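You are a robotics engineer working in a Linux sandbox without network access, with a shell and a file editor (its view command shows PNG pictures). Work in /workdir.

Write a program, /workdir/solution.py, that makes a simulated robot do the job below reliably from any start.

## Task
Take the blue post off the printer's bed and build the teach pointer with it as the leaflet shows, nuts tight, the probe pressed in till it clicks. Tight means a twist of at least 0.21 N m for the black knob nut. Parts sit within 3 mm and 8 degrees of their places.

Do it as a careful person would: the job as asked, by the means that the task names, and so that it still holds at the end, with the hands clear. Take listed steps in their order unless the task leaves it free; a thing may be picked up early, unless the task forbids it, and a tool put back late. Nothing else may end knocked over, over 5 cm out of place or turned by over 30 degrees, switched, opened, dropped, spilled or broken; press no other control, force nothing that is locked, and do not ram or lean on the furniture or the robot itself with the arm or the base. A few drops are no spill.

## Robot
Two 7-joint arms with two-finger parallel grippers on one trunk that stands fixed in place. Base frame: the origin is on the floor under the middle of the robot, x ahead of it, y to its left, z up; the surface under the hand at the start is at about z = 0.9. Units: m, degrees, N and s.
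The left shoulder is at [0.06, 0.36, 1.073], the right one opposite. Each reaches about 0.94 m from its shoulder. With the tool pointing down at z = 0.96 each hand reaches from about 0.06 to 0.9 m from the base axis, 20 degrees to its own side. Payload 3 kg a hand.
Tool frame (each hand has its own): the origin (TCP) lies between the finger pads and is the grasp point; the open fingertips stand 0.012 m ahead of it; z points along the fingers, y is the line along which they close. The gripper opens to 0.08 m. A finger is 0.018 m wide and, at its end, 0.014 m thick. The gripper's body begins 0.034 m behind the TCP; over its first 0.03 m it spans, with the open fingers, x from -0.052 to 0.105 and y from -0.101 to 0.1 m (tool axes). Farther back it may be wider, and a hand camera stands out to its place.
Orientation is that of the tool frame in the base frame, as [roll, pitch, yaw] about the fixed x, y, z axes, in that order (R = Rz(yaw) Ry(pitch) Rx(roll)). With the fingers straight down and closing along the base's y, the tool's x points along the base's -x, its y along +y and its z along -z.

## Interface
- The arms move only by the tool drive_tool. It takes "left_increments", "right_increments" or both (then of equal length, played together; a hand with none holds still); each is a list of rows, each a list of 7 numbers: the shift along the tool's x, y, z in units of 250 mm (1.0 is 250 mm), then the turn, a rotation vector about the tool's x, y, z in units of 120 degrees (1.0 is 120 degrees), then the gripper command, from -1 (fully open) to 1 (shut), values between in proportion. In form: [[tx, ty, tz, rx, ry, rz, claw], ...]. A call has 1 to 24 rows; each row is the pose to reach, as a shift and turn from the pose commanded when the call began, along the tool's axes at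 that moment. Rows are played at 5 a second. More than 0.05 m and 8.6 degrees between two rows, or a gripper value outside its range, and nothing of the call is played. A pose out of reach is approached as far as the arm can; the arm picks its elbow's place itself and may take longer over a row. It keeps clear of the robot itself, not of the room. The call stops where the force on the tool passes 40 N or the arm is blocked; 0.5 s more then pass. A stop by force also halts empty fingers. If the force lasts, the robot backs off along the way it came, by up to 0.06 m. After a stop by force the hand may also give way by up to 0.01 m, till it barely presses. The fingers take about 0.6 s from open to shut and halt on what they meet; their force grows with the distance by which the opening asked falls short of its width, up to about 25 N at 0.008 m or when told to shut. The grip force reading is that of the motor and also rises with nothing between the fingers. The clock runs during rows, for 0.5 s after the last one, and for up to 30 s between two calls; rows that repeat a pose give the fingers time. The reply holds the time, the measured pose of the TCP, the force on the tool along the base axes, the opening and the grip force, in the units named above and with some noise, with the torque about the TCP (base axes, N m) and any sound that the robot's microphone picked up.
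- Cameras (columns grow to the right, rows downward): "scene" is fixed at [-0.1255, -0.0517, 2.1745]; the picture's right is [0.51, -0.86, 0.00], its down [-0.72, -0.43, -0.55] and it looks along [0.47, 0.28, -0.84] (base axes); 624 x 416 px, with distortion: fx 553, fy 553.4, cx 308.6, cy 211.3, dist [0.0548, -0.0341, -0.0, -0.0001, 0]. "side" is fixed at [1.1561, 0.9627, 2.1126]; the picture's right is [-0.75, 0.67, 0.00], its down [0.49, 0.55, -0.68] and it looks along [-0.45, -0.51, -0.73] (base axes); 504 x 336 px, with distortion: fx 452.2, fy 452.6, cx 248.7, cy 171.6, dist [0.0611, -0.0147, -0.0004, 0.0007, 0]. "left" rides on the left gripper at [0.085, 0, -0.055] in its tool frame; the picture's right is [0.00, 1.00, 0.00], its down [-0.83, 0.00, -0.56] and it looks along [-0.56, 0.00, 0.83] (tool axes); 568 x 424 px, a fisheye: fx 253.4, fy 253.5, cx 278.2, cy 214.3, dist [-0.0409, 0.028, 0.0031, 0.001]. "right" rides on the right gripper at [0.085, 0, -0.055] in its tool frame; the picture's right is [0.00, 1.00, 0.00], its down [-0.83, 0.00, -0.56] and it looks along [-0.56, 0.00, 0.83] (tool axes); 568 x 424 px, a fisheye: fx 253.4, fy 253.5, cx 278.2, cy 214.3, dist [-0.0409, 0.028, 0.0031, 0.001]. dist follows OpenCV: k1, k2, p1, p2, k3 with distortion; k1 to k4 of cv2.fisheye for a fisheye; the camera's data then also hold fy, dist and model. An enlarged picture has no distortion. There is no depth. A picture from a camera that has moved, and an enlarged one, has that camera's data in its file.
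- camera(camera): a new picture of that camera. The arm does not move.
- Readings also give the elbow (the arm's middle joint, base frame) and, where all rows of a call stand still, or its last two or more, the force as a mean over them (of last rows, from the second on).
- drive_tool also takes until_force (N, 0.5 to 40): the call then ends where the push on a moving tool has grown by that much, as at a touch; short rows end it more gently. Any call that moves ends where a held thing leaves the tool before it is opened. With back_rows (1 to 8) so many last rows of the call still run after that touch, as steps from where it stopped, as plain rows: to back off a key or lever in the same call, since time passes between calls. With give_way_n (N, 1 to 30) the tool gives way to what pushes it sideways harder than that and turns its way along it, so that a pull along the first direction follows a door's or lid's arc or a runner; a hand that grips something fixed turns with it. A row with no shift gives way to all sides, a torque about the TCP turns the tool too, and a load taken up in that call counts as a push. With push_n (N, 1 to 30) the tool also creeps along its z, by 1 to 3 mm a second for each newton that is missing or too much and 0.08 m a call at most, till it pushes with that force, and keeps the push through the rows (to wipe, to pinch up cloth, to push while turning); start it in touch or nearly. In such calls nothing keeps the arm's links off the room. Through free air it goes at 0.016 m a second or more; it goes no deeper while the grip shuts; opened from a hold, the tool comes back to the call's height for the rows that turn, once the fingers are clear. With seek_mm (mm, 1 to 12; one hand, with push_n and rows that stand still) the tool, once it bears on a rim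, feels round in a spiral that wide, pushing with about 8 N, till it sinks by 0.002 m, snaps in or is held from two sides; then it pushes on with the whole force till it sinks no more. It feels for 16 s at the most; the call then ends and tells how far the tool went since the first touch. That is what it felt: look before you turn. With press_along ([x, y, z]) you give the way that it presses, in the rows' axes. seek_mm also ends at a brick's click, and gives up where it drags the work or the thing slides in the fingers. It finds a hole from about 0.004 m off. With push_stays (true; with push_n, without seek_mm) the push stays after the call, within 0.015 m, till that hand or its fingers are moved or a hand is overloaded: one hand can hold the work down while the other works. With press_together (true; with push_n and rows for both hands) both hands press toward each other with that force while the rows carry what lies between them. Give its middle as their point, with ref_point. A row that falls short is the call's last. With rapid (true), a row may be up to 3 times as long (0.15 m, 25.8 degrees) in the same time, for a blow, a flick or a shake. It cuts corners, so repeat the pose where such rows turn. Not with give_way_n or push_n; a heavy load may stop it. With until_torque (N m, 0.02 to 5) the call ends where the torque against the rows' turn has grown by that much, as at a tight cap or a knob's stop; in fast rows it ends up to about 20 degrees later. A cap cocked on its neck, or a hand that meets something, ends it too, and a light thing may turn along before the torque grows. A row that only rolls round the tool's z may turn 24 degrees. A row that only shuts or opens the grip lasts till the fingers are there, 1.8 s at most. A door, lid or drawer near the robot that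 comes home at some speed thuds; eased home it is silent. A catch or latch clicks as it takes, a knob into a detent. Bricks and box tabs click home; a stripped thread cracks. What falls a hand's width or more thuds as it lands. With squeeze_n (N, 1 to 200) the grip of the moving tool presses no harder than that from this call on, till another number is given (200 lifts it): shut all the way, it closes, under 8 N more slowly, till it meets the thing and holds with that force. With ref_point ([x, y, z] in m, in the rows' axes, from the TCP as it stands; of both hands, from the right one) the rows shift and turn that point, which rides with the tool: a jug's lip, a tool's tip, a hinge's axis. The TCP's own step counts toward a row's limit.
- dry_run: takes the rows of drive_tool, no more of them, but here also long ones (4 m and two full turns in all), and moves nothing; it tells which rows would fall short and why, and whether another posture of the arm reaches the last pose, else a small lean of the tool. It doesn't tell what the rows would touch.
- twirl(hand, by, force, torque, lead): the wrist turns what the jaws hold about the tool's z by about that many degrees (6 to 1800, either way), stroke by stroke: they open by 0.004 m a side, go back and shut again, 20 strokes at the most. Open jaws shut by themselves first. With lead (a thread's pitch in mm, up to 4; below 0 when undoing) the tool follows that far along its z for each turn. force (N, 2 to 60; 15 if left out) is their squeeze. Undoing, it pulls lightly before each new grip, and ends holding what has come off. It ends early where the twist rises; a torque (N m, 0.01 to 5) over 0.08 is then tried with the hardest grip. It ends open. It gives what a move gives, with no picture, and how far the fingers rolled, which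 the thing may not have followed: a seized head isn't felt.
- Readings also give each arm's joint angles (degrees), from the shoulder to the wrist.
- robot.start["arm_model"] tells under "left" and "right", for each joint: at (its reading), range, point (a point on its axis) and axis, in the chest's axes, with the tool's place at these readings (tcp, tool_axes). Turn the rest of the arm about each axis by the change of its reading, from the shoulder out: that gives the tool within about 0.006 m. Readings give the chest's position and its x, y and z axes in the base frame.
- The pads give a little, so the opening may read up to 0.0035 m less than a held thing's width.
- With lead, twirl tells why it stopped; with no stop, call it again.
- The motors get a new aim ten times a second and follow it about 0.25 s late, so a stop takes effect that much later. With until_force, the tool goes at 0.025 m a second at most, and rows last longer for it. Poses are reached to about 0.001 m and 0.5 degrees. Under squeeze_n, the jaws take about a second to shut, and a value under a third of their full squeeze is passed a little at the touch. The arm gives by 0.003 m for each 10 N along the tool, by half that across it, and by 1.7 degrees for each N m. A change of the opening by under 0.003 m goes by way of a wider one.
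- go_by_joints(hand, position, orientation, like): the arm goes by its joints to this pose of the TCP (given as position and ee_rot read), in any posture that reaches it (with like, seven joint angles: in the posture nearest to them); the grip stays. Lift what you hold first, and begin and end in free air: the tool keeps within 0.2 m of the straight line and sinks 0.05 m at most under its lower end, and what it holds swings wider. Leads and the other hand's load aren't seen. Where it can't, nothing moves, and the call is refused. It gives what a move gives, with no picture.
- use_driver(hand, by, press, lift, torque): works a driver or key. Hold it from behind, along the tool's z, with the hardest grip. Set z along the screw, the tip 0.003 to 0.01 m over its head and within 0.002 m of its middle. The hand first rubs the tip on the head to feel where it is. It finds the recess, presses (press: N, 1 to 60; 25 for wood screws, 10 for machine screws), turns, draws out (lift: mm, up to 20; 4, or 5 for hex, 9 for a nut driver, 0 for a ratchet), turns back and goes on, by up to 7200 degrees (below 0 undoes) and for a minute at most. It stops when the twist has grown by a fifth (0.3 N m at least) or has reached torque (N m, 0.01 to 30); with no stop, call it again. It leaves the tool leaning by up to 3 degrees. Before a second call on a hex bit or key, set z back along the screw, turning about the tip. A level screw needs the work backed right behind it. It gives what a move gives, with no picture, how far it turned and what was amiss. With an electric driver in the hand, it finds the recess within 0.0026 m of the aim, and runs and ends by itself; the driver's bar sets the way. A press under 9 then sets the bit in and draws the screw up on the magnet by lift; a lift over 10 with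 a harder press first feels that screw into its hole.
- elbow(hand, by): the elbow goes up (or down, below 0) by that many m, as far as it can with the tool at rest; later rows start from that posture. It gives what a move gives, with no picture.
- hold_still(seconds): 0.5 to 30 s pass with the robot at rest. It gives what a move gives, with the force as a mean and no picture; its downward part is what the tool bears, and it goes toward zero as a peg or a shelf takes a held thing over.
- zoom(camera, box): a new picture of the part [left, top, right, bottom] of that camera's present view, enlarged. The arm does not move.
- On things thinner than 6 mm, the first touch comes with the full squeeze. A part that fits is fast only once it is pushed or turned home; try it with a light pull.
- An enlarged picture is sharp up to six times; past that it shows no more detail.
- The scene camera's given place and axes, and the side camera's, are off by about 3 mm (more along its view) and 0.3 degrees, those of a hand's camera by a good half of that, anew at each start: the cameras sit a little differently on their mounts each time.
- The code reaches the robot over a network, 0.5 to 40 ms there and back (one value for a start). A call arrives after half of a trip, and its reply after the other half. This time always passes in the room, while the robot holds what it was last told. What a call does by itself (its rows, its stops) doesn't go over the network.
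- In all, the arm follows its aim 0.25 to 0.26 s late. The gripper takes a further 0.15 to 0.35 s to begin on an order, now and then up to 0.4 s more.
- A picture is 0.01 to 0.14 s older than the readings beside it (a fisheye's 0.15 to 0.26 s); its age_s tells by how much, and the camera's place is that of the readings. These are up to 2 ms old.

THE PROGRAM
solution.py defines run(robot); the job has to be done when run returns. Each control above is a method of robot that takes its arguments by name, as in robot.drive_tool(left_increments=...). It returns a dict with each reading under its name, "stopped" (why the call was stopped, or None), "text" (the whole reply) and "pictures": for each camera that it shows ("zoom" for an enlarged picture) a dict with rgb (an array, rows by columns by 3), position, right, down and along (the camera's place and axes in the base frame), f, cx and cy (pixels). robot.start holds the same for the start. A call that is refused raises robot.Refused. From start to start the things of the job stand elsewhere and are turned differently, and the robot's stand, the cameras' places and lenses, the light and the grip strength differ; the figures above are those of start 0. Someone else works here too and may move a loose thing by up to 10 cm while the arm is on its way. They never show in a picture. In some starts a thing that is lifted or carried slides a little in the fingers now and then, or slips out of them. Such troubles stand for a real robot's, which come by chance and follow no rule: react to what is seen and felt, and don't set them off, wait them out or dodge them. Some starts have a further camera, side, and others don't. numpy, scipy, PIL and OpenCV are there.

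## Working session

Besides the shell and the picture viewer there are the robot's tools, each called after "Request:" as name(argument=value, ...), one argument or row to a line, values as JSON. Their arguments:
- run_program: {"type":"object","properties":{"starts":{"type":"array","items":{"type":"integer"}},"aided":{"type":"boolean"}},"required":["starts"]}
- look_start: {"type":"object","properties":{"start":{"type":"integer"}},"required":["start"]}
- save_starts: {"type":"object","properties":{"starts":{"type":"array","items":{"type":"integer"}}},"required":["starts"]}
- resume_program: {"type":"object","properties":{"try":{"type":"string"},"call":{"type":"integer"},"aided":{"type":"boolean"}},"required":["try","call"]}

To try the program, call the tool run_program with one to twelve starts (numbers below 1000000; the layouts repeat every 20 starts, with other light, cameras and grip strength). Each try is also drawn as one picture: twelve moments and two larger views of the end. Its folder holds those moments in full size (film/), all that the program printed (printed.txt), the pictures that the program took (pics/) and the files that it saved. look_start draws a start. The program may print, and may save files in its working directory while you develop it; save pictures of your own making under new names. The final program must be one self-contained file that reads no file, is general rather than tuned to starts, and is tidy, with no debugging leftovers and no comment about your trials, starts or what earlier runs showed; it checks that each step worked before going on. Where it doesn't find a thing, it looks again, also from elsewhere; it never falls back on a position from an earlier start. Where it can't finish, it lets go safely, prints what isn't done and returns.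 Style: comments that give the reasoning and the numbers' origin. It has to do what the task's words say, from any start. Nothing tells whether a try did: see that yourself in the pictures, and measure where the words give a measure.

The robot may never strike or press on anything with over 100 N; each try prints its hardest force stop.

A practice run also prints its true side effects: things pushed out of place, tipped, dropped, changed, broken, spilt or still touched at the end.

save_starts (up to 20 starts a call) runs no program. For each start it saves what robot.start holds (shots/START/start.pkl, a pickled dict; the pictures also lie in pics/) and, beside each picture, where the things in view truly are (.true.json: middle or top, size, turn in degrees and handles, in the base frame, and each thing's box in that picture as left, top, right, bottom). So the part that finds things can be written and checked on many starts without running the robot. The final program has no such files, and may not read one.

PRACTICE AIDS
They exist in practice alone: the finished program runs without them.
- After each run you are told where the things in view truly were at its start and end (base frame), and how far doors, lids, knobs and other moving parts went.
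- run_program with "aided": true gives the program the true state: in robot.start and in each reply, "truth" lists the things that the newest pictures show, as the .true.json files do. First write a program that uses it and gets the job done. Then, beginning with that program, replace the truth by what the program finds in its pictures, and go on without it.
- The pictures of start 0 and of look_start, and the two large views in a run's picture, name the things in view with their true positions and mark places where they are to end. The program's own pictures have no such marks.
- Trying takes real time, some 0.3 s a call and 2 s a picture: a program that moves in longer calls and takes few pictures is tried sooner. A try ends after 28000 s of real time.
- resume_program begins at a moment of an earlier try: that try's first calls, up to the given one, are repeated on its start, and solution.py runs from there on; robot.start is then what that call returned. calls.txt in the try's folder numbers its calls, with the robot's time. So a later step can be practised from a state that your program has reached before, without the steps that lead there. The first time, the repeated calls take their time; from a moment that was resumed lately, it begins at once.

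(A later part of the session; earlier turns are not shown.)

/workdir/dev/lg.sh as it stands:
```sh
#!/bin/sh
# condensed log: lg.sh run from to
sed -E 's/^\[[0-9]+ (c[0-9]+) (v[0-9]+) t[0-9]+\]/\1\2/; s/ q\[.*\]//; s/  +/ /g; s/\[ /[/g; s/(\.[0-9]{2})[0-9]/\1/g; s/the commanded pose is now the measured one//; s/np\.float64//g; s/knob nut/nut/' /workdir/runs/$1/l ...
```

```bash
cd /workdir; cat src/80_job.py
```

```text
# ---------------------------------------------------------------- the job

TOUCH = 4.0                         # N: well over the force reading's noise of 0.5
PITCH = 1 * MM                      # of the M6 studs
TIGHT = 0.21                        # N m, from the task
SURELY_TIGHT = TIGHT + 0.04         # a torque reading is off by 0.03 N m, the mean of three by 0.02
LIGHT, FIRM, FULL = 4, 24, 200      # squeezes (N); the pads slip on a knob at some 0.012 N m for each newton
SEATED = 2.3 * MM                   # a load that stops no higher than this over its seat is on it
MOST_STEPS = 70                     # a job without mishaps takes about 22
MOST_MISHAPS = 8                    # with one part


def moved_with(change, stops):
    return [(change * tool, opening) for tool, opening in stops]


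def height_of_load(arm):
    return arm.pose(arm.held.p)[2]


class Builder:
    def __init__(self, robot):
        self.crew = Crew(robot)
        self.bench = self.crew.bench
        self.finder, self.planner = Finder(self.crew), Planner(self.bench, self.crew.arms)

    def require_room(self, arm, part, stops):
        if np.isinf(Space(self.bench, arm, part).crowding(stops, ROOM_TO_GRIP / 3)):
            raise Trouble(f'there is no room for the hand at the {part.name}')

    def close_in(self, arm, tool):
        """From the hover pose to the grip pose, with open fingers. A touch at the very end is the floor's."""
        arm.move(tool.backed(APPROACH))
        if arm.feel(tool.backed(8 * MM), 1.5 * TOUCH) or arm.feel(tool, TOUCH, 2 * MM):
            if np.linalg.norm(arm.pose.p - tool.p) > 3 * MM:
                arm.move(tool.backed(APPROACH))
                raise Trouble('the fingers met something on the way in')
            arm.move(arm.pose.backed(MM))

    def let_go(self, arm):
        """Open the fingers and draw them back."""
        if arm.load:
            arm.load.pose, arm.load = arm.pose * arm.held, None
        here = arm.pose
        arm.set_opening(min(arm.width + FINGER_PLAY, WIDEST), squeeze_n=FULL)
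        arm.feel(here.backed(APPROACH), 3 * TOUCH, 5 * MM)

    # ------------------------------------------------------------ taking and putting down

    def pick(self, part, way):
        arm, before = way.arm, part.pose
        self.crew.travel(way)
        self.finder.check_from_hover(part, arm)
        stops = moved_with(part.pose * before.inv(), way.stops)
        self.require_room(arm, part, stops)
        (tool, arm.width), (lifted, _) = stops[2:]
        part.doubtful = True
        self.close_in(arm, tool)
        arm.set_opening(0)
        # The pads give, so the opening reads up to 3.5 mm less than the part's width.
        if not -6 * MM < arm.opening - arm.width < 3 * MM:
            log('width', arm.opening, arm.width)
            self.let_go(arm)
            raise Trouble(f'the fingers did not close on the {part.name}')
        arm.load, arm.held, part.pose = part, arm.pose.inv() * part.pose, None
        if arm.feel(lifted, 3.5 * TOUCH):
            self.let_go(arm)
            raise Trouble(f'the {part.name} is caught')
        self.finder.check_in_hand(arm)
        if (arm.pose * arm.held).p[2] - before.p[2] < 4 * MM and part.solid is not YOKE:
            self.let_go(arm)
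            raise Trouble(f'the {part.name} did not come up with the fingers')

    def line_up(self, arm, way, held, place_of, also=np.zeros((0, 3))):
        """Look at the load and bring it over its place, till a look calls for no more than a small move.

        The way was planned for the load held like that. place_of(view, planned) gives its exact place.
        Gives the way's stops as they now are.
        """
        planned = way.stops[1][0] * held
        for _ in range(4):
            view = self.finder.check_in_hand(arm, also)
            place = place_of(view, planned)
            stops = [(tool * held * arm.held.inv(), opening) for tool, opening in moved_with(place * planned.inv(), way.stops)]
            self.require_room(arm, arm.load, stops)
            change = arm.aim.step_to(stops[0][0])
            arm.feel(stops[0][0], 2 * TOUCH)
            if np.linalg.norm(change[:3]) < 4 * MM and np.linalg.norm(change[3:]) < np.radians(4):
                return stops
        raise Trouble(f'the {arm.load.name} keeps moving in the fingers')

    def set_down(self, arm, way):
        part = arm.load
        tool = self.line_up(arm, way, arm.held, lambda view, planned: planned)[1][0]
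        touched = arm.feel(tool.raised(-4 * MM), TOUCH, 2 * MM)
        part.doubtful = not touched or abs(arm.pose.p[2] - tool.p[2]) > 3 * MM or (tool * arm.held).tilt > 30
        log('set down', touched, (arm.pose.p - tool.p) / MM)
        self.let_go(arm)
        part.pose = self.finder.settled(part, part.pose)

    def put(self, arm, goals):
        """Put the load at the first of the goals that it can be brought to as it is held."""
        part = arm.load
        space = Space(self.bench, arm)
        for goal in goals:
            way = self.planner.place_way(space, part, goal, arm.held, arm.width, (0,) if goal.is_seat else part.spins)
            if way:
                log('put', part.name, goal.is_seat, way)
                self.crew.travel(way)
                return self.insert(arm, way) if goal.is_seat else self.set_down(arm, way)
        raise Trouble(f'there is no place for the {part.name} as it is held')

    def free_hands(self):
        """Put down whatever is held: on a free spot if that works, else straight down from where it is."""
        for arm in self.crew.arms:
            for _ in range(3):
                if arm.load:
                    self.attempt(self.put, arm, self.planner.rest_goals(arm.load, 180))
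            if arm.load:
                self.attempt(arm.feel, arm.aim.raised(TABLE - arm.aim.p[2]), TOUCH, 3 * MM)
                self.let_go(arm)

    def move_on(self, part, goals):
        """Take the part and bring it to the first of the goals that some grip allows. Gives whether one did."""
        goals = iter(goals)
        for goal in goals:
            way = self.planner.choose_pick(part, goal)
            if way:
                log('pick', part.name, goal.is_seat, way)
                self.pick(part, way)
                self.put(way.arm, itertools.chain([goal], goals))
                return True
        return False

    # ------------------------------------------------------------ putting parts together

    def exact_seat(self, part, view, planned):
        """The seat as the picture shows it: over the part that guides it there, and turned like that where it matters."""
        bench, others = self.bench, [(part.solid, view.tool * view.arm.held)]
        if part.base:
            share, base = fit([view], part.base.solid, part.base.pose, spread(0.7, 0.7, 0, 0, 0, 1), 2 * MM, bench.things(part.base) + others)
            base = base if share > FAIR else part.base.pose
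        else:
            share, base = fit([view], STAND, bench.stand, spread(2, 2, 0, 0, 0, 1), 3 * MM, bench.things()[3:] + others)
            base = base if share > FAIR else bench.stand
            bench.move_stand(base)
        seat = min(bench.seats(part), key=lambda seat: np.linalg.norm(seat.p - planned.p))
        mouth = base([0, 0, part.base.solid.box[1, 2]]) if part.base else seat.p
        twist = wrap(base.yaw - planned.yaw, part.period) if part.period > 15 else 0
        log('seat', share, base)
        return upright([*mouth[:2], planned.p[2]], planned.yaw + twist)

    def insert(self, arm, way):
        part, held = arm.load, arm.held
        planned = way.stops[1][0] * held
        around = planned.p + lattice([-1, 1], [-1, 1], [-1, 0]) * 25 * MM + part.entry * UP * (part.solid is not YOKE)
        for _ in range(4):
            stops = self.line_up(arm, way, held, functools.partial(self.exact_seat, part), around)
            gap = self.lower(arm, planned.p[2])
            if part.solid is NUT:
                done = gap < part.stiff + SEATED and self.start_nut(arm, stops)
            elif part.solid is PROBE:
                done = gap < part.stiff + SEATED and self.press_probe(arm, planned.p[2])
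            else:
                # Once on its guide a part needs no more help, and pulling it off again could cock it.
                done = gap < (STUD_TOP - PILLAR_TOP) * MM - 4 * MM if part.solid is YOKE else gap < part.entry - 3.5 * MM
            if done:
                self.let_go(arm)
                arm.settle()
                if not self.finder.shows_seated(part, [arm.zoom(part.pose(part.solid.corners))]):
                    self.finder.check_assembly()
                return
            rise = max(gap, part.entry * (part.solid is not YOKE)) + HOVER
            arm.feel(arm.aim.raised(rise - height_of_load(arm) + planned.p[2]), 4 * TOUCH)
            way = way._replace(stops=[(way.stops[1][0].raised(rise), arm.width), *way.stops[1:]])
        raise Trouble(f'the {part.name} does not go on')

    def lower(self, arm, level):
        """Straight down to the level, feeling round for the way in where the load stops on a rim. Gives how high it stays."""
        part = arm.load
        beyond = 0 if part.solid is COLLAR else 3 * MM
        arm.feel(arm.aim.raised(level + part.stiff - beyond - height_of_load(arm)), TOUCH, (1.2 if part.stiff else 2) * MM)
        log('lowered', part.name, (height_of_load(arm) - level) / MM, arm.force)
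        for _ in range(2):
            if height_of_load(arm) - level > part.stiff + SEATED:
                self.finder.check_in_hand(arm)          # it may only have slid in the fingers
            if height_of_load(arm) - level > part.stiff + SEATED:
                arm.seek(1.5 * TOUCH)
                log('sought', part.name, (height_of_load(arm) - level) / MM, arm.force, arm.reply['stopped'])
        return height_of_load(arm) - level

    def press_probe(self, arm, level):
        """Through the catch in the cap's bore. Gives whether that clicked, or else the probe is seen to be home."""
        # The catch gives at about 12 N, and the probe slides in the fingers at about 20 N.
        for _ in range(3):
            arm.feel(arm.aim.raised(level - 6 * MM - height_of_load(arm)), max(17 - abs(arm.force[2]), 3), 0.8 * MM)
            log('press', (height_of_load(arm) - level) / MM, arm.force, arm.reply['stopped'])
            heard = str(arm.reply.get('heard'))
            arm.feel(arm.pose, 5 * TOUCH)               # takes the push off
            if 'snap' in heard or 'click' in heard:
                return True
            self.finder.check_in_hand(arm)
        return height_of_load(arm) - level < SEATED

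    # ------------------------------------------------------------ the nuts

    def screw(self, arm, centre, degrees, press=0.0, **options):
        """Turn clockwise about the stud, going down with its thread and by press. Gives whether the twist stopped that."""
        poses = [turned_about(centre, -a, arm.aim).raised(-press - PITCH * a / 360) for a in spaced(0, degrees, 8)[1:]]
        return bool(arm.play(poses, **options))

    def start_nut(self, arm, stops):
        """Turn the nut, which is on the stud's tip, on to the thread. Gives whether it then holds against a light pull."""
        press = 1.2 * MM                # 4 N, as the arm gives by 0.3 mm a newton
        self.screw(arm, (arm.pose * arm.held).p, angle_between(stops[1][0].R[:, 1], stops[2][0].R[:, 1]), press, until_torque=0.15)
        log('nut turned', arm.force, arm.reply['stopped'])
        arm.play([arm.aim.raised(press)])
        before = arm.pose
        held_back = arm.feel(arm.aim.raised(4 * MM), 3.5, MM)
        log('pull', held_back, (arm.pose.p - before.p) / MM, arm.force)
        return held_back and arm.pose.p[2] - before.p[2] < 1.5 * MM

    def turn_home(self, arm, centre, stroke):
        """One stroke, in small steps from where the twist begins to rise. Gives the highest twist over three steps."""
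        start, twists, step = arm.aim, [0, 0, 0], 3
        self.screw(arm, centre, stroke, until_torque=TIGHT / 2)
        for _ in range(int((stroke - angle_between(arm.aim.R[:, 1], start.R[:, 1])) / step)):
            self.screw(arm, centre, step)
            twists.append(arm.reading('torque')[2] + np.cross(arm.pose.p - centre, arm.force)[2])
            if np.mean(twists[-3:]) > SURELY_TIGHT:
                break
        log('home', np.array(twists[3:]), arm.force, arm.reading('grasp_force'))
        return np.convolve(twists, np.ones(3) / 3, 'valid').max()

    def run_down(self, arm, nut, seat, tool, stroke):
        """Stroke after stroke, from the tool pose on. Gives the highest twist.

        The stand is loose and walks at a side push of 4 N, as a firm grip gives that is 1 mm off the stud. So the
        nut is run down with a light grip and only then gripped firmly; but not with all that a strong gripper
        has, which would turn the stand along.
        """
        light, twists = int((nut.pose.p[2] - seat.p[2]) / PITCH * 360 / stroke) + 2, [0]
        for squeeze in [LIGHT * nut.tries] * light + [FIRM] * int(700 / stroke):
            arm.set_opening(0, squeeze_n=squeeze)
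            if abs(arm.opening - arm.width) > 4 * MM:
                break
            if squeeze == FIRM:
                twists.append(self.turn_home(arm, nut.pose.p, stroke))
            else:
                self.screw(arm, nut.pose.p, stroke, until_torque=TIGHT)
                log('stroke False', arm.reply['stopped'], arm.reading('torque'), arm.force, arm.opening / MM, arm.reading('grasp_force'))
            # Three strokes with slipping pads have given all that the fingers can give.
            if twists[-1] > SURELY_TIGHT or sum(twist > 0.7 * TIGHT for twist in twists) == 3:
                break
            sunk = min(PITCH * stroke / 360, nut.pose.p[2] - seat.p[2])
            nut.pose, tool = nut.pose.raised(-sunk), tool.raised(-sunk)
            arm.set_opening(arm.width + FINGER_PLAY, squeeze_n=FULL)
            arm.play(line(arm.aim, tool, 20 * MM, 18) + [tool], rapid=True)
        self.let_go(arm)
        return max(twists)

    def tighten(self, nut):
        """The post keeps the hand from turning round, so the nut is turned in strokes."""
        seat = self.bench.seat_of(nut)
        way = self.planner.stroke_way(nut, seat)
        if not way:
            raise Trouble('there is no room to turn the nut')
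        log('strokes', way)
        arm, (tool, opening), (turned, _) = way.arm, *way.stops[1:3]
        arm.width = opening - FINGER_PLAY
        self.crew.travel(way)
        self.finder.check_from_hover(nut, arm, ON_STUD)
        tool = tool.shifted(nut.pose.p - seat.p)
        self.close_in(arm, tool)
        nut.tries += 1
        nut.twist = self.run_down(arm, nut, seat, tool, angle_between(tool.R[:, 1], turned.R[:, 1]))
        print(f'A nut is tightened to {nut.twist:.2f} N m.')
        if nut.twist < TIGHT and nut.tries < 3:
            nut.doubtful = True
            raise Trouble('the nut has not got tight')

    # ------------------------------------------------------------ the steps

    def attempt(self, step, *arguments):
        """Run a step. Gives whether it went without trouble; if not, the next try will go about it another way."""
        try:
            step(*arguments)
            return True
        except Trouble as trouble:
            print('Trouble:', trouble)
            if self.crew.working:
                self.crew.working.arm.mishaps.append(self.crew.working.stops[0][0])
            return False

    def persist(self, step, *arguments, tries):
        for _ in range(tries):
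            if self.attempt(step, *arguments):
                return
            self.free_hands()
        raise Trouble(f'no success in {tries} tries')

    def look_round(self):
        """Find the bench, set the cameras right, and find the parts on the tray."""
        bench, finder, post = self.bench, self.finder, self.bench.parts[1]
        finder.find_bench()
        for arm in self.crew.arms:
            self.persist(finder.calibrate, arm, tries=3)
        views = finder.survey()
        finder.measure_tray(views)
        finder.take_stock(views, post)
        for part in bench.parts:
            if part.doubtful and part is not post:
                self.attempt(finder.locate, part)

    def take_off_bed(self, post):
        if post.doubtful and not self.finder.find_post_on_bed(post):
            self.finder.locate(post)
        if self.bench.bed.inv()(post.pose.p)[0] > -0.12 and not self.move_on(post, self.planner.rest_goals(post, post.pose.tilt)):
            post.doubtful = True
            raise Trouble('the blue post cannot be gripped on the bed')

    def make_room(self, part):
        if not any(self.move_on(other, self.planner.rest_goals(other, other.pose.tilt)) for other in self.planner.in_the_way(part)):
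            part.doubtful = True
            raise Trouble(f'the {part.name} cannot be gripped where it is')

    def advance(self, part):
        """One step with the part that is due: to its seat if it can go there as it lies, else to where it can be gripped better."""
        if part.doubtful or not part.pose:
            self.finder.locate(part)
        if not self.bench.seat_of(part):
            if not self.move_on(part, self.planner.goals(part)):
                self.make_room(part)
            return
        if part.solid is NUT:
            self.tighten(part)
        self.bench.built.append(part)
        # Tightening drags the stand a little.
        if part.solid is NUT or not self.bench.due:
            self.finder.check_assembly()

    def recover(self, thoroughly):
        """After a mishap other things may have moved, too."""
        self.free_hands()
        if self.bench.built:
            self.attempt(self.finder.check_assembly)
        if thoroughly:
            self.attempt(lambda: self.finder.take_stock(self.finder.survey()))

    def assemble(self):
        bench, mishaps = self.bench, Counter()
        for _ in range(MOST_STEPS):
            part = bench.due
            if not part or mishaps[part] == MOST_MISHAPS:
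                return
            if not self.attempt(self.advance, part):
                mishaps[part] += 1
                self.recover(mishaps[part] % 2 == 0)

    def build(self):
        self.look_round()
        self.persist(self.take_off_bed, self.bench.parts[1], tries=MOST_MISHAPS)
        self.assemble()


def run(robot):
    builder = Builder(robot)
    builder.attempt(builder.build)
    builder.free_hands()
    builder.attempt(builder.crew.park)
    bench = builder.bench
    undone = [f'the {part.name} is not built in' for part in bench.parts if part not in bench.built]
    undone += [f'a {part.name} may not be tight' for part in bench.built if part.solid is NUT and part.twist < TIGHT]
    print('Not done: ' + '; '.join(undone) if undone else 'The teach pointer is built.')
```

```bash
cd /workdir; sh dev/lg.sh 040_start119 1 110
```

```text
c6v1 bench [0.55 0.74 0.95 0.56] (-15.8 0.0 -4.0 y-1.2 t0.0) (547.3 29.8 904.0 y0.4 t0.0) (2.3 308.6 -4.0 y4.8 t0.0) (342.1 8.6 -4.0 y-3.0 t0.0)
c13v4 calibrated left 0.75 (550.1 29.6 904.0 y0.2 t0.0) (85.7 1.0 -57.5 y90.2 t34.6)
c23v7 calibrated right 0.76 (550.0 30.0 904.0 y0.2 t0.0) (85.0 -0.1 -53.9 y90.1 t34.3)
c40v15 tray 0.53 0.41 (-10.1 -0.0 -4.0 y0.1 t0.0)
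c40v15 stock yoke 0.81 (35.5 160.1 10.5 y-0.0 t0.2)
c40v15 stock pin adapter 0.67 (-50.3 189.5 0.0 y19.8 t0.0)
c40v15 stock cap 0.57 (-54.8 109.9 0.0 y0.0 t0.0)
c40v15 stock guard 0.55 (-83.9 4.6 0.0 y-0.0 t0.0)
c40v15 stock collar 0.47 (30.1 -135.3 0.0 y-0.0 t0.0)
c40v15 stock probe 0.47 (30.3 -205.5 0.0 y0.2 t0.0)
c40v15 stock nut 0.50 (27.4 -275.4 -4.0 y-0.1 t0.0)
c40v15 stock nut 0.25 (-119.8 70.8 2.1 y-179.8 t50.2)
c46v17 measured nut 0.79 (26.8 -275.4 -4.7 y-0.1 t0.8)
c52v19 measured nut 0.68 (-120.5 70.9 -0.1 y179.8 t49.6)
c59v21 measured collar 0.61 (31.1 -135.3 -1.2 y-0.0 t0.1)
c65v23 measured probe 0.87 (30.0 -204.8 -1.1 y0.2 t0.4)
c69v24 bed 0.77 (354.2 8.3 -4.0 y0.2 t0.0) 0.51 (312.7 -36.9 84.9 y0.0 t0.0)
c72v25 bed 0.74 (354.2 8.2 -4.0 y0.2 t0.0) 0.54 (312.4 -36.9 84.6 y0.0 t0.0)
c72v25 pick blue post False l c3.8 (309 -34 183) yaw-39 lean57
c80v26 hover blue post 0.61 (312.1 -37.3 84.2 y4.0 t0.9) [-0.67 -0.7 -0.25]
c87v27 in hand blue post 0.72 (311.1 -37.0 98.1 y3.9 t1.6) [-0.91 0.08 0.7 -0.55 -0.45 -0.03]
c87v27 put blue post False l c1.9 (-55 -193 99) yaw-90 lean56
c93v28 in hand blue post 0.62 (-54.7 -194.8 24.7 y-44.8 t2.0) [0.29 -0.19 -0.84 1.49 1.39 0.08]
c95v28 set down True [-0.12 -0.57 -0.2 ]
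c97v28 pick pin adapter True r c1.0 (-50 189 17) yaw140 lean-0
c106v29 hover pin adapter 0.81 (-49.8 189.6 0.0 y20.2 t0.0) [0.46 0.14 0. ]
c113v30 in hand pin adapter 0.68 (-50.1 189.4 14.3 y19.9 t0.6) [-0.66 -0.44 0.49 0.45 0.31 -0.33]
c113v30 put pin adapter True r c0.6 (-0 0 42) yaw120 lean-0
c118v31 in hand pin adapter 0.77 (-0.8 0.7 41.0 y0.1 t0.6) [-0.54 0.62 -0.55 0.33 0.47 -0.02]
c118v31 seat 0.63 (549.9 29.6 904.0 y0.1 t0.0)
c120v31 lowered pin adapter -0.15 [0.3 -0.5 0.4]
c124v32 seated pin adapter 0.86 (0.1 0.2 25.3 y0.3 t0.2)
c124v32 pick blue post True r c0.1 (-54 -195 118) yaw75 lean0
c129v33 hover blue post 0.57 (-54.3 -195.6 0.0 y-44.9 t0.0) [0.11 -0.43 0. ]
c136v34 in hand blue post 0.76 (-54.4 -195.3 13.8 y-44.8 t0.1) [-0.1 0.13 -0.23 -0.07 0.07 0.04]
c136v34 put blue post True r c0.1 (0 -0 155) yaw120 lean0
c141v35 in hand blue post 0.76 (1.0 -0.4 56.3 y-0.1 t0.3) [0.18 0.03 -0.01 0.01 -0.06 0.07]
c141v35 seat 0.49 (-0.3 0.4 26.0 y0.3 t0.0)
c143v35 lowered blue post 9.96 [1. -0.4 -0.8]
c145v36 in hand blue post 0.75 (-0.1 1.1 48.0 y0.3 t0.1) [0.02 -0.05 0.01 -0.01 0. 0.08]
c146v36 sought blue post 9.67 [0.1 -0.7 5.7] None
c148v37 in hand blue post 0.76 (-0.4 1.7 47.7 y0.9 t0.2) [-0.01 0.03 0.01 0.02 0. 0.14]
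c149v37 sought blue post 9.77 [0.9 -1.3 5.5] None
c152v38 in hand blue post 0.76 (-1.9 2.3 54.0 y0.2 t0.1) [0.16 -0.05 -0. -0.04 -0.09 -0.09]
c152v38 seat 0.47 (-0.7 0.2 26.0 y0.3 t0.0)
c154v38 lowered blue post 10.18 [-0.1 -0.2 0.2]
c156v39 in hand blue post 0.78 (-1.1 1.7 48.2 y0.7 t0.5) [-0.04 0.11 0.01 0.04 0.01 0.01]
c157v39 sought blue post 9.99 [-0.2 -1.2 5. ] None
c159v40 in hand blue post 0.76 (-1.7 1.2 48.0 y0.2 t0.1) [0.48 -0.55 -0.02 -0.27 -0.24 0.1 ]
c160v40 sought blue post 9.77 [0.7 -1. 5.5] None
c163v41 in hand blue post 0.78 (-3.7 1.1 53.8 y0.4 t0.1) [0.03 -0.07 -0.01 -0.06 -0.02 -0.03]
c163v41 seat 0.44 (-0.3 0.3 26.0 y0.3 t0.0)
c165v41 lowered blue post 9.76 [0.5 -0.6 0.9]
c167v42 in hand blue post 0.78 (-0.7 0.1 47.8 y0.5 t0.1) [0.03 0.06 0.05 0.05 -0.01 0.05]
c168v42 sought blue post 9.91 [0.7 -1. 5.4] None
c170v43 in hand blue post 0.80 (-1.2 0.3 47.9 y0.5 t0.2) [0.12 -0.16 -0. -0.08 -0.07 0.03]
c171v43 sought blue post 9.91 [-1.1 -0.6 3.8] None
c174v44 in hand blue post 0.78 (-3.1 0.7 54.2 y0.9 t0.1) [0.08 -0.1 -0.02 -0.05 -0.03 0.07]
c174v44 seat 0.49 (-0.4 0.5 26.0 y0.3 t0.0)
c176v44 lowered blue post 10.09 [0.2 0.4 0.4]
c178v45 in hand blue post 0.79 (-1.6 1.1 48.1 y0.9 t0.3) [0.07 -0.02 0.01 -0. -0.04 -0.01]
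c179v45 sought blue post 9.90 [0.6 -0.4 6.8] None
c181v46 in hand blue post 0.77 (-1.8 0.8 47.9 y0.5 t0.3) [0.17 -0.27 0.02 -0.13 -0.08 0.18]
c182v46 sought blue post 10.01 [-0.2 -1. 3.8] None
c183v46 PRINT Trouble: the blue post does not go on
c183v46 put blue post False r c0.2 (-54 -195 117) yaw135 lean1
c188v47 in hand blue post 0.70 (-52.3 -193.6 25.2 y15.0 t0.1) [-0.1 -0.13 0.02 -0.04 0.02 0.08]
c190v47 set down True [-0.13 0.25 -0.06]
c201v49 stand 0.72 (0.3 0.7 0.0 y0.2 t0.0)
c205v50 seated pin adapter 0.77 (0.5 -0.3 25.1 y0.2 t0.3)
c205v50 pick blue post True l c0.3 (-55 -195 118) yaw-105 lean-0
c212v51 hover blue post 0.63 (-54.8 -195.0 0.0 y15.1 t0.0) [0.09 -0.06 0. ]
c219v52 in hand blue post 0.78 (-55.0 -195.1 14.4 y14.9 t0.0) [-0.2 -0.11 0.08 -0.03 0.01 -0.16]
c219v52 put blue post True l c0.1 (-0 -0 155) yaw-120 lean-0
c224v53 in hand blue post 0.75 (0.9 -0.0 56.5 y0.4 t0.2) [-0.01 -0.1 0.06 -0.08 0.02 0.06]
c224v53 seat 0.51 (0.1 -0.3 26.0 y0.2 t0.0)
c226v53 lowered blue post 9.83 [0.2 -0.3 0.1]
c228v54 in hand blue post 0.76 (1.0 -0.4 47.8 y0.4 t0.2) [0. -0.03 -0.01 -0.01 -0.01 -0.04]
c229v54 sought blue post 10.23 [0.6 -1.3 2.5] None
c231v55 in hand blue post 0.73 (-0.8 0.3 48.2 y-0.1 t0.3) [-0.09 -0.07 0.01 -0.04 0.04 0.08]
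c232v55 sought blue post 10.03 [1.1 0.1 3.8] None
c235v56 in hand blue post 0.73 (-1.2 0.2 54.4 y-0.0 t0.2) [0.02 -0.08 0. -0.03 -0.01 0.02]
c235v56 seat 0.55 (-0.1 -0.3 26.0 y0.2 t0.0)
c237v56 lowered blue post 10.03 [0.4 1. 0.1]
c239v57 in hand blue post 0.73 (-1.5 0.5 48.2 y0.7 t0.4) [0.01 0.11 0.01 0.03 0. -0.01]
c240v57 sought blue post 9.94 [-0.5 -1.4 4.1] None
c242v58 in hand blue post 0.74 (-1.9 -0.5 47.9 y0.5 t0.2) [0.03 -0.06 -0. -0.01 -0.02 0.03]
c243v58 sought blue post 9.94 [1.3 -1. 4.7] None
c246v59 in hand blue post 0.75 (-3.1 0.3 55.0 y1.1 t0.0) [0.06 -0.04 0.03 -0.04 -0.03 0. ]
c246v59 seat 0.48 (0.1 -0.4 26.0 y0.2 t0.0)
c248v59 lowered blue post 10.07 [-0.1 0.4 1.4]
c250v60 in hand blue post 0.75 (-1.0 1.3 48.1 y1.0 t0.4) [-0.05 0.08 -0.03 0.06 0.02 -0.13]
c251v60 sought blue post 9.94 [0. -1.7 4.2] None
c253v61 in hand blue post 0.73 (-2.4 0.9 48.0 y1.2 t0.2) [-0.1 -0.27 0.03 -0.14 0.06 -0.03]
c254v61 sought blue post 10.07 [1.4 0.3 4.6] None
c257v62 in hand blue post 0.74 (-4.0 1.8 53.7 y0.6 t0.5) [0.07 -0.12 0.04 -0.08 -0.03 -0.11]
c257v62 seat 0.53 (0.2 -0.5 26.0 y0.2 t0.0)
c259v62 lowered blue post 10.31 [-0.8 -0.5 0.9]
c261v63 in hand blue post 0.75 (-1.6 0.7 48.3 y0.6 t0.5) [-0.05 0.03 -0.03 0.03 0.02 -0.05]
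c262v63 sought blue post 10.07 [0.1 -0.4 5.5] None
c264v64 in hand blue post 0.76 (-1.9 -0.3 48.1 y1.4 t0.1) [-0.04 -0.12 -0.01 -0.05 0.02 -0.09]
c265v64 sought blue post 9.97 [0.5 -1.1 3.2] None
c266v64 PRINT Trouble: the blue post does not go on
c266v64 put blue post False l c0.2 (-55 -195 117) yaw-150 lean-0
c271v65 in hand blue post 0.71 (-54.7 -195.7 24.1 y-30.1 t0.2) [-0.04 0.01 -0.02 0.01 -0. -0.15]
c273v65 set down True [-0.32 -0.77 -0.05]
c283v67 stand 0.69 (-0.1 -0.3 0.0 y0.1 t0.0)
c287v68 seated pin adapter 0.77 (-0.1 0.2 25.6 y0.1 t0.4)
c307v76 stock nut 0.22 (-120.6 70.9 -0.1 y179.8 t49.6)
c307v76 pick blue post True l c0.3 (-55 -196 118) yaw-150 lean-0
```

```bash
cd /workdir; cat src/20_parts.py src/50_room.py
```

```text
# ---------------------------------------------------------------- the kit
# Sizes in mm, measured on the parts with the hand cameras. Built up, every part has yaw 0 in the
# stand's frame, whose y runs through the two studs.

STUD_Y = 58.65
FLANGE_TOP, PILLAR_TOP, STUD_TOP = 24.2, 67.6, 84.8
PIN_CIRCLE, PIN_BEARING = 24.9, 181.0
PINS = ring(PIN_CIRCLE, 3, phase=PIN_BEARING)
KEY_AT = (-2.0, 0.55)               # the triangular key is off centre, so the adapter fits one way only
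POST_FOOT, POST_NECK = (31.9, 10.7), (15.9, 51.4)


def rectangle(half_x, half_y, at=(0, 0), rounded=0.0):
    corners = [(half_x, half_y), (-half_x, half_y), (-half_x, -half_y), (half_x, -half_y)]
    arcs = [ring(rounded, 20, corner - np.sign(corner) * rounded, 90 * k)[:6 if rounded else 1]
            for k, corner in enumerate(corners)]
    return np.vstack(arcs) + at


def yoke_outline(waist=29.2, end=12.2):
    """The band round the middle eye and the two stud eyes."""
    a = np.arccos((waist - end) / STUD_Y)
    arcs = [(STUD_Y, end, -a, a), (0, waist, a, np.pi - a),
            (-STUD_Y, end, np.pi - a, np.pi + a), (0, waist, np.pi + a, 2 * np.pi - a)]
    return [(-radius * np.sin(t), y + radius * np.cos(t))
            for y, radius, first, last in arcs for t in np.linspace(first, last, 12)]


def mouth_in_cone(pin):
    """The rim of the counterbore over a pin hole, where it breaks through the post's cone."""
    flat = ring(5.2, 48, pin)[np.r_[:48, 0]]
    return at_height(flat, np.interp(np.hypot(*flat.T), *zip(POST_NECK, POST_FOOT)))


STAND = Solid(
    Prism(rectangle(44.9, 72), 0, 12.5, faces=('top',)),
    Lathe([(0, 12.5), (31.4, 12.5, 0), (31.4, FLANGE_TOP - 0.6, 0), (30.85, FLANGE_TOP), (0, FLANGE_TOP)]),
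    Prism(ring(16, 3, KEY_AT, PIN_BEARING), FLANGE_TOP, 31, faces=()),
    *[Lathe([(0, 12.5), (6.95, 12.5, 0), (6.95, PILLAR_TOP), (2.87, PILLAR_TOP, 0), (2.87, STUD_TOP - 1, 0),
             (1.95, STUD_TOP), (0, STUD_TOP)], at=(0, y)) for y in (-STUD_Y, STUD_Y)])
ADAPTER = Solid(
    Prism(ring(30, 120), 0, 11.5, holes=[ring(17, 3, KEY_AT, PIN_BEARING)]),
    *[Lathe([(0, 11.5), (2.8, 11.5, 0), (2.8, 19.9, 0), (1.5, 21.4), (0, 21.4)], at=pin) for pin in PINS])
POST = Solid(Lathe([(0, 0), (31.9, 0), (*POST_FOOT, 0), (*POST_NECK, 0), (15.9, 134.3), (12.4, 137.9), (0, 137.9)]),
             Lines(*[mouth_in_cone(pin) for pin in PINS]))
YOKE = Solid(Prism(yoke_outline(), 0, 10, holes=[ring(25.2, 100), *[ring(3.4, 14, (0, y)) for y in (-STUD_Y, STUD_Y)]]))
NUT = Solid(Lathe([(3, 0), (8.3, 0), (8.3, 8.3, 0), (13.8, 8.3), (13.8, 18.3, 0), (13.1, 18.9), (4.1, 18.9),
                   (3, 17.9, 0)]))
COLLAR = Solid(Lathe([(21, 0), (27.4, 0), (27.4, 11.8), (23.2, 11.8, 0), (23.2, 50.9, 0), (21.6, 51.9),
                      (17.6, 51.9), (16.6, 50.9, 0), (16.6, 11, 0), (21, 11, 0)]))
CAP = Solid(Lathe([(16.5, 0), (19.8, 0, 0), (20.75, 1), (20.75, 22.5), (20, 23, 0), (20.2, 27, 0), (18, 29),
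                   (9.1, 29), (9.1, 38.2, 0), (8.35, 39.2), (5.1, 39.2), (4.3, 38.2), (4.3, 26, 0), (0, 26),
                   (0, 24), (16.5, 24, 0)]))
PROBE = Solid(Lathe([(0, 0), (4, 0), (4, 10.5, 0), (6.55, 10.5), (6.55, 35.6), (0.6, 52.5, 0), (0, 52.5)]))
GUARD = Solid(Lathe([(7, 0), (10.05, 0), (10.05, 44.7), (8.55, 46.2), (0, 46.2), (0, 44), (7, 44, 0)]))

# ---------------------------------------------------------------- the bench
# Each thing in its own frame, x away from the robot, z from the table top. All are looked for anew.

TABLE = 0.9                         # the task gives the height of the surface under the hands
TRAY_FLOOR, TRAY_RIM, REST_TOP, BED_TOP = 4, 12, 14, 89
TRAY_INSIDE = (94.7, 254.7)
TABLE_EDGE = -145                   # the near one, from the tray's middle
TRAY_WALLS = rectangle(97.7, 257.7, rounded=13), rectangle(*TRAY_INSIDE, rounded=10)
TRAY = Solid(Prism(TRAY_WALLS[0], 0, TRAY_RIM, holes=TRAY_WALLS[1:], faces=('top',)),
             Lines(*[at_height(np.vstack([wall, wall[:1]]), z) for wall, z in zip(TRAY_WALLS, (0, TRAY_FLOOR))], spacing=3 * MM))
YOKE_RESTS = [(45, 115), (45, 205)]
PROBE_CUP, STAND_PLACE = (40, -205), (10, 0)
TRAY_FITTINGS = Solid(*[Prism(rectangle(25, 4, at), TRAY_FLOOR, REST_TOP) for at in YOKE_RESTS],
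                      Lathe([(4.5, TRAY_FLOOR, 0), (11.15, TRAY_FLOOR), (11.15, 11.8), (4.5, 11.8)], at=PROBE_CUP))

# The leaflet's easel, from the middle of its edge next to the tray: the lines of that end, and its skin: the board,
# and from where the ribs behind it begin a whole wedge.
EASEL = np.array([(96.5, 0, 1), (-96.5, 0, 1), (56, 0, 264)])
LEAFLET = Solid(Lines(EASEL, *[[corner, corner + (0, length, 0)] for corner, length in zip(EASEL, (60, 150, 150))],
                      spacing=4 * MM))
LEAFLET_SKIN = np.vstack([Lines(EASEL[[1, 2, 0][:2 + (y > 45)]] + (0, y, 0), spacing=5 * MM).skin for y in range(0, 421, 12)])

# The printer, from under the middle of its bed: the copper plate, and blocks that the arms keep out of.
BED = Solid(Lines(at_height(rectangle(84, 85)[[0, 1, 2, 3, 0]], BED_TOP), spacing=3 * MM))
PRINTER_BLOCKS = np.array([
    [(-107, -310, 0), (120, -133, 410)], [(-100, 167, 0), (120, 220, 410)],      # its two sides
    [(-100, -133, 365), (120, 167, 410)], [(-107, -133, 0), (-60, 167, 55)],     # top and base
    [(-122, -105, 0), (105, 105, 92)],                                           # the bed's carrier
    [(-12, -115, 272), (15, 107, 365)], [(15, -115, 250), (120, 107, 365)],      # cable chain and head
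    [(20, 95, 0), (120, 167, 365)], [(20, -133, 0), (120, -105, 365)],           # the two lead screws
    [(-60, -310, 410), (120, 220, 640)], [(-125, 250, 0), (0, 615, 260)]]) * MM  # spool, and the laptop beside it
PRINTER_SKIN = np.vstack([block_skin(block, 12 * MM) for block in PRINTER_BLOCKS])


# ---------------------------------------------------------------- the parts, and ways to hold them

# tool: the tool's pose in the part's frame. The same grip can be had every so many degrees round the part.
Grip = namedtuple('Grip', 'cost tool width every', defaults=[15])

PAD = np.array([(-9, -40, -6), (9, 40, 12)]) * MM   # what lies between the pads
FINGER_PLAY = 7 * MM                # the fingers come and go this much wider than the part
APPROACH = 45 * MM                  # from this far back the camera sees the part past the fingers
FAR = 25 * MM                       # more room than this is no better
LEANS = [0, *[side * lean for lean in (10, 20, 33, 45, 57, 68, 79, 90, 123, 135, 147, 160) for side in (1, -1)], 180]


def box_gap(points, boxes):
    """From the boxes to the nearest of the points (3 x n), counted along their axes, up to FAR."""
    low, high = boxes.astype(points.dtype).transpose(1, 0, 2)[..., None]
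    points = points.compress(((points > low.min(0) - FAR) & (points < high.max(0) + FAR)).all(0), axis=1)
    return float(np.maximum(low - points, points - high).max(1).min(initial=FAR))


def grips_across(solid, width, band, heights, yaw=0):
    """Grips across a round band (width, and from and to which height, in mm) of a solid, at any lean.

    The pads touch the band along a line. The longer it is, the better the part is kept from tipping.
    """
    touched = np.outer(np.arange(*band, 0.5) + 0.25, UP) * MM
    hand = np.concatenate([finger_boxes(width * MM + FINGER_PLAY), BULK])
    offsets = [(0, back) for back in (2.5, 5, 7.5, 10.8, 13)] + [(aside, back) for aside in (5, -5) for back in (4, 8)]
    grips = []
    for (rank, height), (aside, back), lean in itertools.product(enumerate(heights), offsets, LEANS):
        tool = tool_pose(height * MM * UP, yaw, lean) * Pose(np.array([aside, 0, -back]) * MM)
        on_pad = tool.inv()(touched)
        length = 0.5 * ((on_pad > PAD[0]) & (on_pad < PAD[1])).all(1).sum()
        if length >= 6 and box_gap(tool.inv()(solid.skin).T, hand) > 3 * MM:
            grips.append(Grip(6 / length + 0.04 * back + 0.1 * abs(aside) + 0.15 * rank, tool, width * MM))
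    return grips


class Part:
    """A part of the kit.

    seats: where it belongs in the stand's frame (mm). base: the part that guides it there (None: the stand).
    entry: how far it goes on to that (mm), stiff: how much of this takes a twist or a push.
    period: the turn after which it looks the same (15 stands for round). rests: the tilts at which it can lie still.
    colour: its hue in degrees, or for a grey one its range of brightness.
    """

    def __init__(self, name, solid, colour, grips, seats, base, entry, stiff=0, period=15, rests=(0, 90, 180)):
        self.name, self.solid, self.colour, self.base = name, solid, colour, base
        self.grips = self.seat_grips = grips
        self.seats, self.entry, self.stiff = np.array(seats) * MM, entry * MM, stiff * MM
        self.period, self.rests = period, rests
        self.pose, self.doubtful = None, True                               # doubtful: to be looked at before anything else
        self.twist, self.tries = 0.0, 0                                     # of a nut
        self.spins = [0] if solid is YOKE else range(0, period, 15)         # all others can be gripped all round

    def alike(self, pose, spins=(0,)):
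        """The pose spun by each of the spins, and all poses in which the part looks the same as in those."""
        return [pose.spun(spin + again) for spin in spins for again in range(0, 360, self.period)]

    def coloured(self, hsv):
        """Which pixels could be the part's. The margins allow for a camera's colour cast."""
        hue, saturation, value = np.moveaxis(hsv, -1, 0)
        if isinstance(self.colour, tuple):
            return (saturation < 0.3) & (value >= self.colour[0]) & (value <= self.colour[1])
        return (np.abs(wrap(hue - self.colour)) < 11) & (saturation > 0.35)

    def resting(self, at, yaw, tilt):
        """Its pose on the floor, with its middle over the point at."""
        R = turn('z', yaw) @ turn('y', tilt)
        return Pose(at - np.r_[(R @ self.solid.middle)[:2], (self.solid.skin @ R[2]).min()], R)


def kit():
    """The parts in the leaflet's order."""
    # Where the tray's rim leaves no room beside the adapter, the fingertips take two of its pins instead.
    by_two_pins = [Grip(1.5 + 0.03 * abs(lean), tool_pose(np.r_[PINS[1:].mean(0), 12.8 + 0.17 * abs(lean)] * MM, PIN_BEARING + flip, lean)
                        .backed(12 * MM), 48.5 * MM, 120) for flip in (0, 180) for lean in (0, 10, -10)]
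    adapter = Part('pin adapter', ADAPTER, 22, grips_across(ADAPTER, 60, (0, 11.5), (6, 9)) + by_two_pins,
                   [(0, 0, 26)], None, 6, period=360)
    post = Part('blue post', POST, 197, grips_across(POST, 32, (52, 134), (115, 96, 68)),
                [(0, 0, 38)], adapter, 9.5, period=120, rests=(0, 98))
    # The yoke goes down over the whole post, so for that it is held by one end, the hand leaning away.
    by_the_end = [Grip(cost, tool_pose(np.array([0, 66, 5]) * MM, -90, lean).backed(2 * MM), 27 * MM)
                  for cost, lean in ((1.8, 12), (2.0, 17), (2.6, 8))]
    yoke = Part('yoke', YOKE, 48, grips_across(YOKE, 59, (0, 10), (5,), 90) + by_the_end,
                [(0, 0, 68)], None, 108, period=180, rests=(0,))
    yoke.seat_grips = by_the_end
    nut_grips = grips_across(NUT, 28, (8.3, 18.6), (13.5, 16.5))
    nuts = [Part('knob nut', NUT, (0, 0.47), nut_grips, [(0, -STUD_Y, 78), (0, STUD_Y, 78)], None, 6.8,
                 stiff=6, rests=(0, 50, 90, 180)) for _ in range(2)]
    collar = Part('collar', COLLAR, (0.25, 1), grips_across(COLLAR, 46.5, (12, 51), (32, 42, 48)),
                  [(0, 0, 78)], post, 98, rests=(0, 96, 180))
    cap = Part('cap', CAP, 132, grips_across(CAP, 41.5, (1, 22.5), (12, 17)), [(0, 0, 152)], post, 24)
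    probe = Part('probe', PROBE, (0.1, 0.7), grips_across(PROBE, 13, (10.5, 35.6), (24, 30, 16)),
                 [(0, 0, 181)], cap, 10.3, stiff=6, rests=(0, 90))
    guard = Part('guard', GUARD, 4, grips_across(GUARD, 20, (0, 44.7), (24, 36, 12)), [(0, 0, 191)], probe, 42.5)
    return [adapter, post, yoke, *nuts, collar, cap, probe, guard]


# ---------------------------------------------------------------- the bench, and room to move over it

class Bench:
    """What is known of where things are. A part that is held, or lost, has no pose."""

    def __init__(self, arms):
        self.tray = self.stand = self.leaflet = self.bed = None
        self.arms, self.parts, self.built = arms, kit(), []
        # The arms' own columns, which get wider at the shoulder, stand close to the table's edge.
        self.columns = np.vstack([arm.chain.points[0] + at_height(ring(0.09 if z < -0.07 else 0.13, 60), z)
                                  for arm in arms for z in spaced(-0.18, 0.08, 12 * MM)])

    @property
    def due(self):
        """The next part to be built in."""
        return next((part for part in self.parts if part not in self.built), None)

    def move_stand(self, pose):
        for part in self.built:
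            part.pose = pose * self.stand.inv() * part.pose
        self.stand = pose

    def things(self, *without):
        """The tray and what is on and round it, as (solid, pose)."""
        return [(TRAY, self.tray), (TRAY_FITTINGS, self.tray), (STAND, self.stand),
                *[(part.solid, part.pose) for part in self.parts if part.pose and part not in without]]

    def skin(self, *without):
        """All to keep off. While the part that is due is lost, it may well be on its seat."""
        things, due = self.things(*without), self.due
        if due and not due.pose and due not in (*without, *[arm.load for arm in self.arms]):
            things += [(due.solid, seat) for seat in self.seats(due)]
        return np.vstack([self.columns, self.leaflet(LEAFLET_SKIN), self.bed(PRINTER_SKIN),
                          *[pose(solid.skin) for solid, pose in things]])

    def seats(self, part):
        """Where the part belongs. The two nuts are alike, so each may take the stud that the other has left free."""
        others = [other.pose.p for other in self.parts if other.solid is part.solid and other is not part and other.pose]
        seats = [self.stand * Pose(seat) for seat in part.seats]
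        return [seat for seat in seats if all(np.linalg.norm(seat.p - other) > 15 * MM for other in others)]

    def seat_of(self, part):
        """The seat that the part is on, if any. The task allows 3 mm and 8 degrees; a nut counts once it is on its thread."""
        for seat in self.seats(part) if part.pose else ():
            off = seat.inv() * part.pose
            higher = off.p[2] - np.clip(off.p[2], 0, part.entry * (part.solid is NUT))
            turned = abs(wrap(off.yaw, part.period)) if part.period > 15 else 0
            if np.linalg.norm([*off.p[:2], higher]) < 2.6 * MM and max(off.tilt, turned) < 6:
                return seat
        return None

    def in_the_open(self, points, eye):
        """Which points are seen against the table, and not in or behind the printer or the leaflet with its pictures."""
        blocks = [(self.bed, block) for block in PRINTER_BLOCKS] + [(self.leaflet, bounds(LEAFLET_SKIN))]
        behind = eye + (points - eye) * (eye[2] - TABLE) / (eye[2] - points[:, 2:])
        return (~np.any([np.less(*crossing(block, pose.inv()(points), pose.inv()(eye))) for pose, block in blocks], 0)
                & (self.tray.inv()(behind)[:, 0] > (TABLE_EDGE + 4) * MM))

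    def can_rest(self, part, pose):
        """Whether the part could stay like that: over the table, not sunk into anything, and lying on or against something."""
        points, others = pose(part.solid.skin), self.things(part)
        if ((points[:, 2] - self.floor(points)).min() < -5.5 * MM or self.tray.inv()(pose(part.solid.middle))[0] < TABLE_EDGE * MM
                or any(solid.contains(place.inv()(points)).mean() > 0.15 for solid, place in others)):
            return False
        props = np.vstack([self.bed(PRINTER_SKIN), *[place(solid.skin) for solid, place in others]])
        return bool((points[:, 2] < self.clutter(points)).any()
                    or np.isfinite(cKDTree(points).query(props, distance_upper_bound=6 * MM)[0]).any())

    def on_tray(self, points):
        return (np.abs(self.tray.inv()(points)[..., :2]) < np.array(TRAY_INSIDE) * MM).all(-1)

    def floor(self, points):
        """The height of the tray's floor or the table under the points."""
        return TABLE + TRAY_FLOOR * MM * self.on_tray(points)

    def clutter(self, points):
        """The height up to which there may be things unknown: flat tools round the tray, cups farther to the side."""
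        aside = np.abs(self.tray.inv()(points)[..., 1]) > 0.47
        return TABLE + np.where(self.on_tray(points), TRAY_FLOOR + 3, np.where(aside, 120, 24)) * MM


Way = namedtuple('Way', 'cost arm stops posture')   # stops: (tool pose, opening), joined by straight lines

# The least gaps, to things and to the floor: at a grip, for a look, and in a swing (over any small part).
ROOM_TO_GRIP = np.array([1.5, 0.8]) * MM
ROOM_TO_LOOK = np.array([20, 50]) * MM
ROOM_TO_SWING = np.array([15, 58]) * MM
EXIT_STEP = 12 * MM


def corners_of(path):
    """The path's ends, and the points at which it turns."""
    return path[:1] + [b for a, b, c in zip(path, path[1:], path[2:]) if not np.allclose(b - a, c - b)] + path[1:][-1:]


class Space:
    """What one arm has to keep off, as a cloud of points."""

    CORNERS = lattice([0, 1], [0, 1], [0, 1]), np.arange(3)

    def __init__(self, bench, arm, *without):
        self.bench, self.arm = bench, arm
        points = bench.skin(*without)
        self.tree = cKDTree(points, balanced_tree=False)
        self.points = np.ascontiguousarray(points[points[:, 2].argsort()].T, np.float32)

    def gaps(self, tool, opening, load=None):
        """From the hand, and the points of its load, to the nearest thing and down to the floor."""
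        R, p, gaps = tool.R.astype(np.float32), tool.p.astype(np.float32)[:, None], []
        if load is not None:
            load = tool(load)
            gaps.append([self.tree.query(load, distance_upper_bound=FAR)[0].min(), (load[:, 2] - self.bench.floor(load)).min()])
        for boxes, floor, doubt in ((finger_boxes(opening), self.bench.floor, 0), (BULK, self.bench.clutter, 3 * MM)):
            corners = tool(boxes[:, self.CORNERS[0], self.CORNERS[1]].reshape(-1, 3))
            first, last = self.points[2].searchsorted(np.float32(bounds(corners[:, 2]) + [-FAR, FAR]))
            gaps.append([box_gap(R.T @ (self.points[:, first:last] - p), boxes) - doubt, (corners[:, 2] - floor(corners)).min()])
        return np.min(gaps, 0)

    def strain(self, postures, reached):
        """The cost of postures; endless for those that miss their pose or put the forearm into something."""
        middles = self.arm.chain.link_middles(postures)
        to_things = self.tree.query(middles, distance_upper_bound=0.12)[0]
        gaps = np.minimum(to_things, middles[..., 2] - self.bench.clutter(middles)).min(1) - LINK_RADIUS
        return np.where(reached & (gaps > 5 * MM), self.arm.chain.strain(postures) + 10 * MM / np.maximum(gaps, MM), np.inf)

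    def crowding(self, stops, least):
        """A cost for how narrow the way through the stops is; endless where it has less room than least."""
        between = [(pose, opening) for (a, _), (b, opening) in zip(stops, stops[1:]) for pose in line(a, b, 15 * MM, 8)[:-1]]
        narrowest = np.full(2, FAR)
        for pose, opening in stops + between:
            gaps = self.gaps(pose, opening)
            if (gaps < least).any():
                return np.inf
            narrowest = np.minimum(narrowest, gaps)
        return float((1 / narrowest - 1 / FAR) @ [4 * MM, 0.6 * MM])

    def easiest(self, options, least=ROOM_TO_GRIP, bound=np.inf):
        """Of the options (cost, stops), the Way that costs least with strain and crowding. None if none is under bound."""
        arm, best = self.arm, None
        options = [(cost + arm.bad_luck(stops[0][0]), stops) for cost, stops in options if cost < bound]
        # The cheap tests come first: the room at the second stop, which is the narrowest, then the posture at the first.
        options = [(cost, self.crowding(stops[:2][-1:], least), stops) for cost, stops in options]
        options = [option for option in options if option[0] + option[1] < bound]
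        if not options:
            return None
        postures, reached = arm.chain.postures([stops[0][0] for _, _, stops in options])
        strains = (self.strain(postures, reached) + 0.05 * np.abs(postures - arm.joints).max(1)).reshape(len(options), -1)
        postures = postures.reshape(len(options), -1, 7)[range(len(options)), strains.argmin(1)]
        ranked = sorted(zip(options, strains.min(1), postures), key=lambda item: item[0][0] + item[0][1] + item[1])
        for (cost, crowding, stops), strain, posture in ranked:
            if cost + crowding + strain >= bound:
                break
            cost += self.crowding(stops, least)
            if cost + strain < bound:
                cost += max(strain, self.strain(*arm.chain.solve(posture, [tool for tool, _ in stops])).max())
                if cost < bound:
                    bound, best = cost, Way(cost, arm, stops, posture)
        return best

    def way_out(self, tool, posture, load):
        """To where the arm can be drawn in, by steps along the base's axes, mostly up: (poses, posture at the end)."""
        steps, prices = np.array([(0, 0, 1), (-1, 0, 0), (0, 1, 0), (0, -1, 0), (1, 0, 0)]), (-0.5, 0.3, 1, 1, 1.3)
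        # Where the way begins in a narrow place, it only must not get narrower.
        least = np.minimum(self.gaps(tool, self.arm.opening, load) - MM, 5 * MM)
        queue, seen = [(0, (0, 0, 0), [], posture)], {(0, 0, 0)}
        while queue and len(seen) < 2000:
            cost, cell, before, posture = heapq.heappop(queue)
            path = [*before, np.array(cell) * EXIT_STEP]
            if self.can_swing(posture, self.arm.chain.drawn_in(posture, 1), load):
                return [tool.shifted(shift) for shift in corners_of(path)], posture
            tools = [tool.shifted(path[-1] + step * EXIT_STEP) for step in steps]
            postures, reached = self.arm.chain.solve(posture, tools, 3)
            for cell, price, pose, posture, strain in zip(map(tuple, cell + steps), prices, tools, postures, self.strain(postures, reached)):
                if cell not in seen and cell[2] * EXIT_STEP < 0.3:
                    seen.add(cell)
                    gaps = self.gaps(pose, self.arm.opening, load)
                    if (gaps >= least).all() and np.isfinite(strain):
                        heapq.heappush(queue, (cost + price + 6 * MM / max(gaps[0], MM), cell, path, posture))
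        raise Trouble(f'the {self.arm.side} hand is hemmed in at {np.round(tool.p, 3)}')

    def exits(self, tool, posture, load):
        """Ways out that go on up, or back toward the robot, by different lengths; the shortest first."""
        poses, posture = self.way_out(tool, posture, load)
        exits = [(0, poses, posture)]
        for direction in unit([(0, 0, 1), (-1, 0, 1), (-1, 0, 0)]):
            tools = [poses[-1].shifted(length * direction) for length in np.arange(1, 17) * 15 * MM]
            postures, reached = self.arm.chain.solve(posture, tools)
            for k, strain in enumerate(self.strain(postures, reached)):
                if np.isinf(strain) or (self.gaps(tools[k], self.arm.opening, load) < ROOM_TO_SWING / [2, 1]).any():
                    break
                exits += [(k, [*poses, tools[k]], postures[k])] * (k % 4 == 3)
        return [way[1:] for way in sorted(exits, key=lambda way: way[0])]

    def can_swing(self, first, last, load):
        """Whether the way by the joints between two postures is clear."""
        postures = np.linspace(first, last, int(np.abs(last - first).max() / np.radians(2)) + 2)
        _, _, p, R = self.arm.chain.forward(postures)
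        likeliest_first = sorted(range(len(p)), key=lambda i: (i > 3, -(i & -i)))
        return (all((self.gaps(Pose(p[i], R[i]), self.arm.opening, load) >= ROOM_TO_SWING).all() for i in likeliest_first)
                and np.isfinite(self.strain(postures, True)).all())

    def route(self, way):
        """To the way's first stop: the poses out of here, the postures to swing through, and the poses that lead in there.

        Where no direct swing is clear, the arm is drawn in for it, more and more.
        """
        arm = self.arm
        load = arm.held(arm.load.solid.sparse_skin) if arm.load else None
        sides = self.exits(arm.aim, arm.joints, load), self.exits(way.stops[0][0], way.posture, load)
        for share in (0, 0.35, 0.7, 1):
            ends = [((poses, posture, arm.chain.drawn_in(posture, share)) for poses, posture in exits)
                    for exits in sides]
            ends = [itertools.islice((end for end in side if self.can_swing(*end[1:], load)), 8) for side in ends]
            for (out, _, first), (back_in, posture, last) in itertools.product(*ends):
                if self.can_swing(first, last, load):
                    return out, [first, last, posture], back_in[::-1]
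        raise Trouble(f'the {arm.side} arm has no clear way to {np.round(way.stops[0][0].p, 3)}')
```

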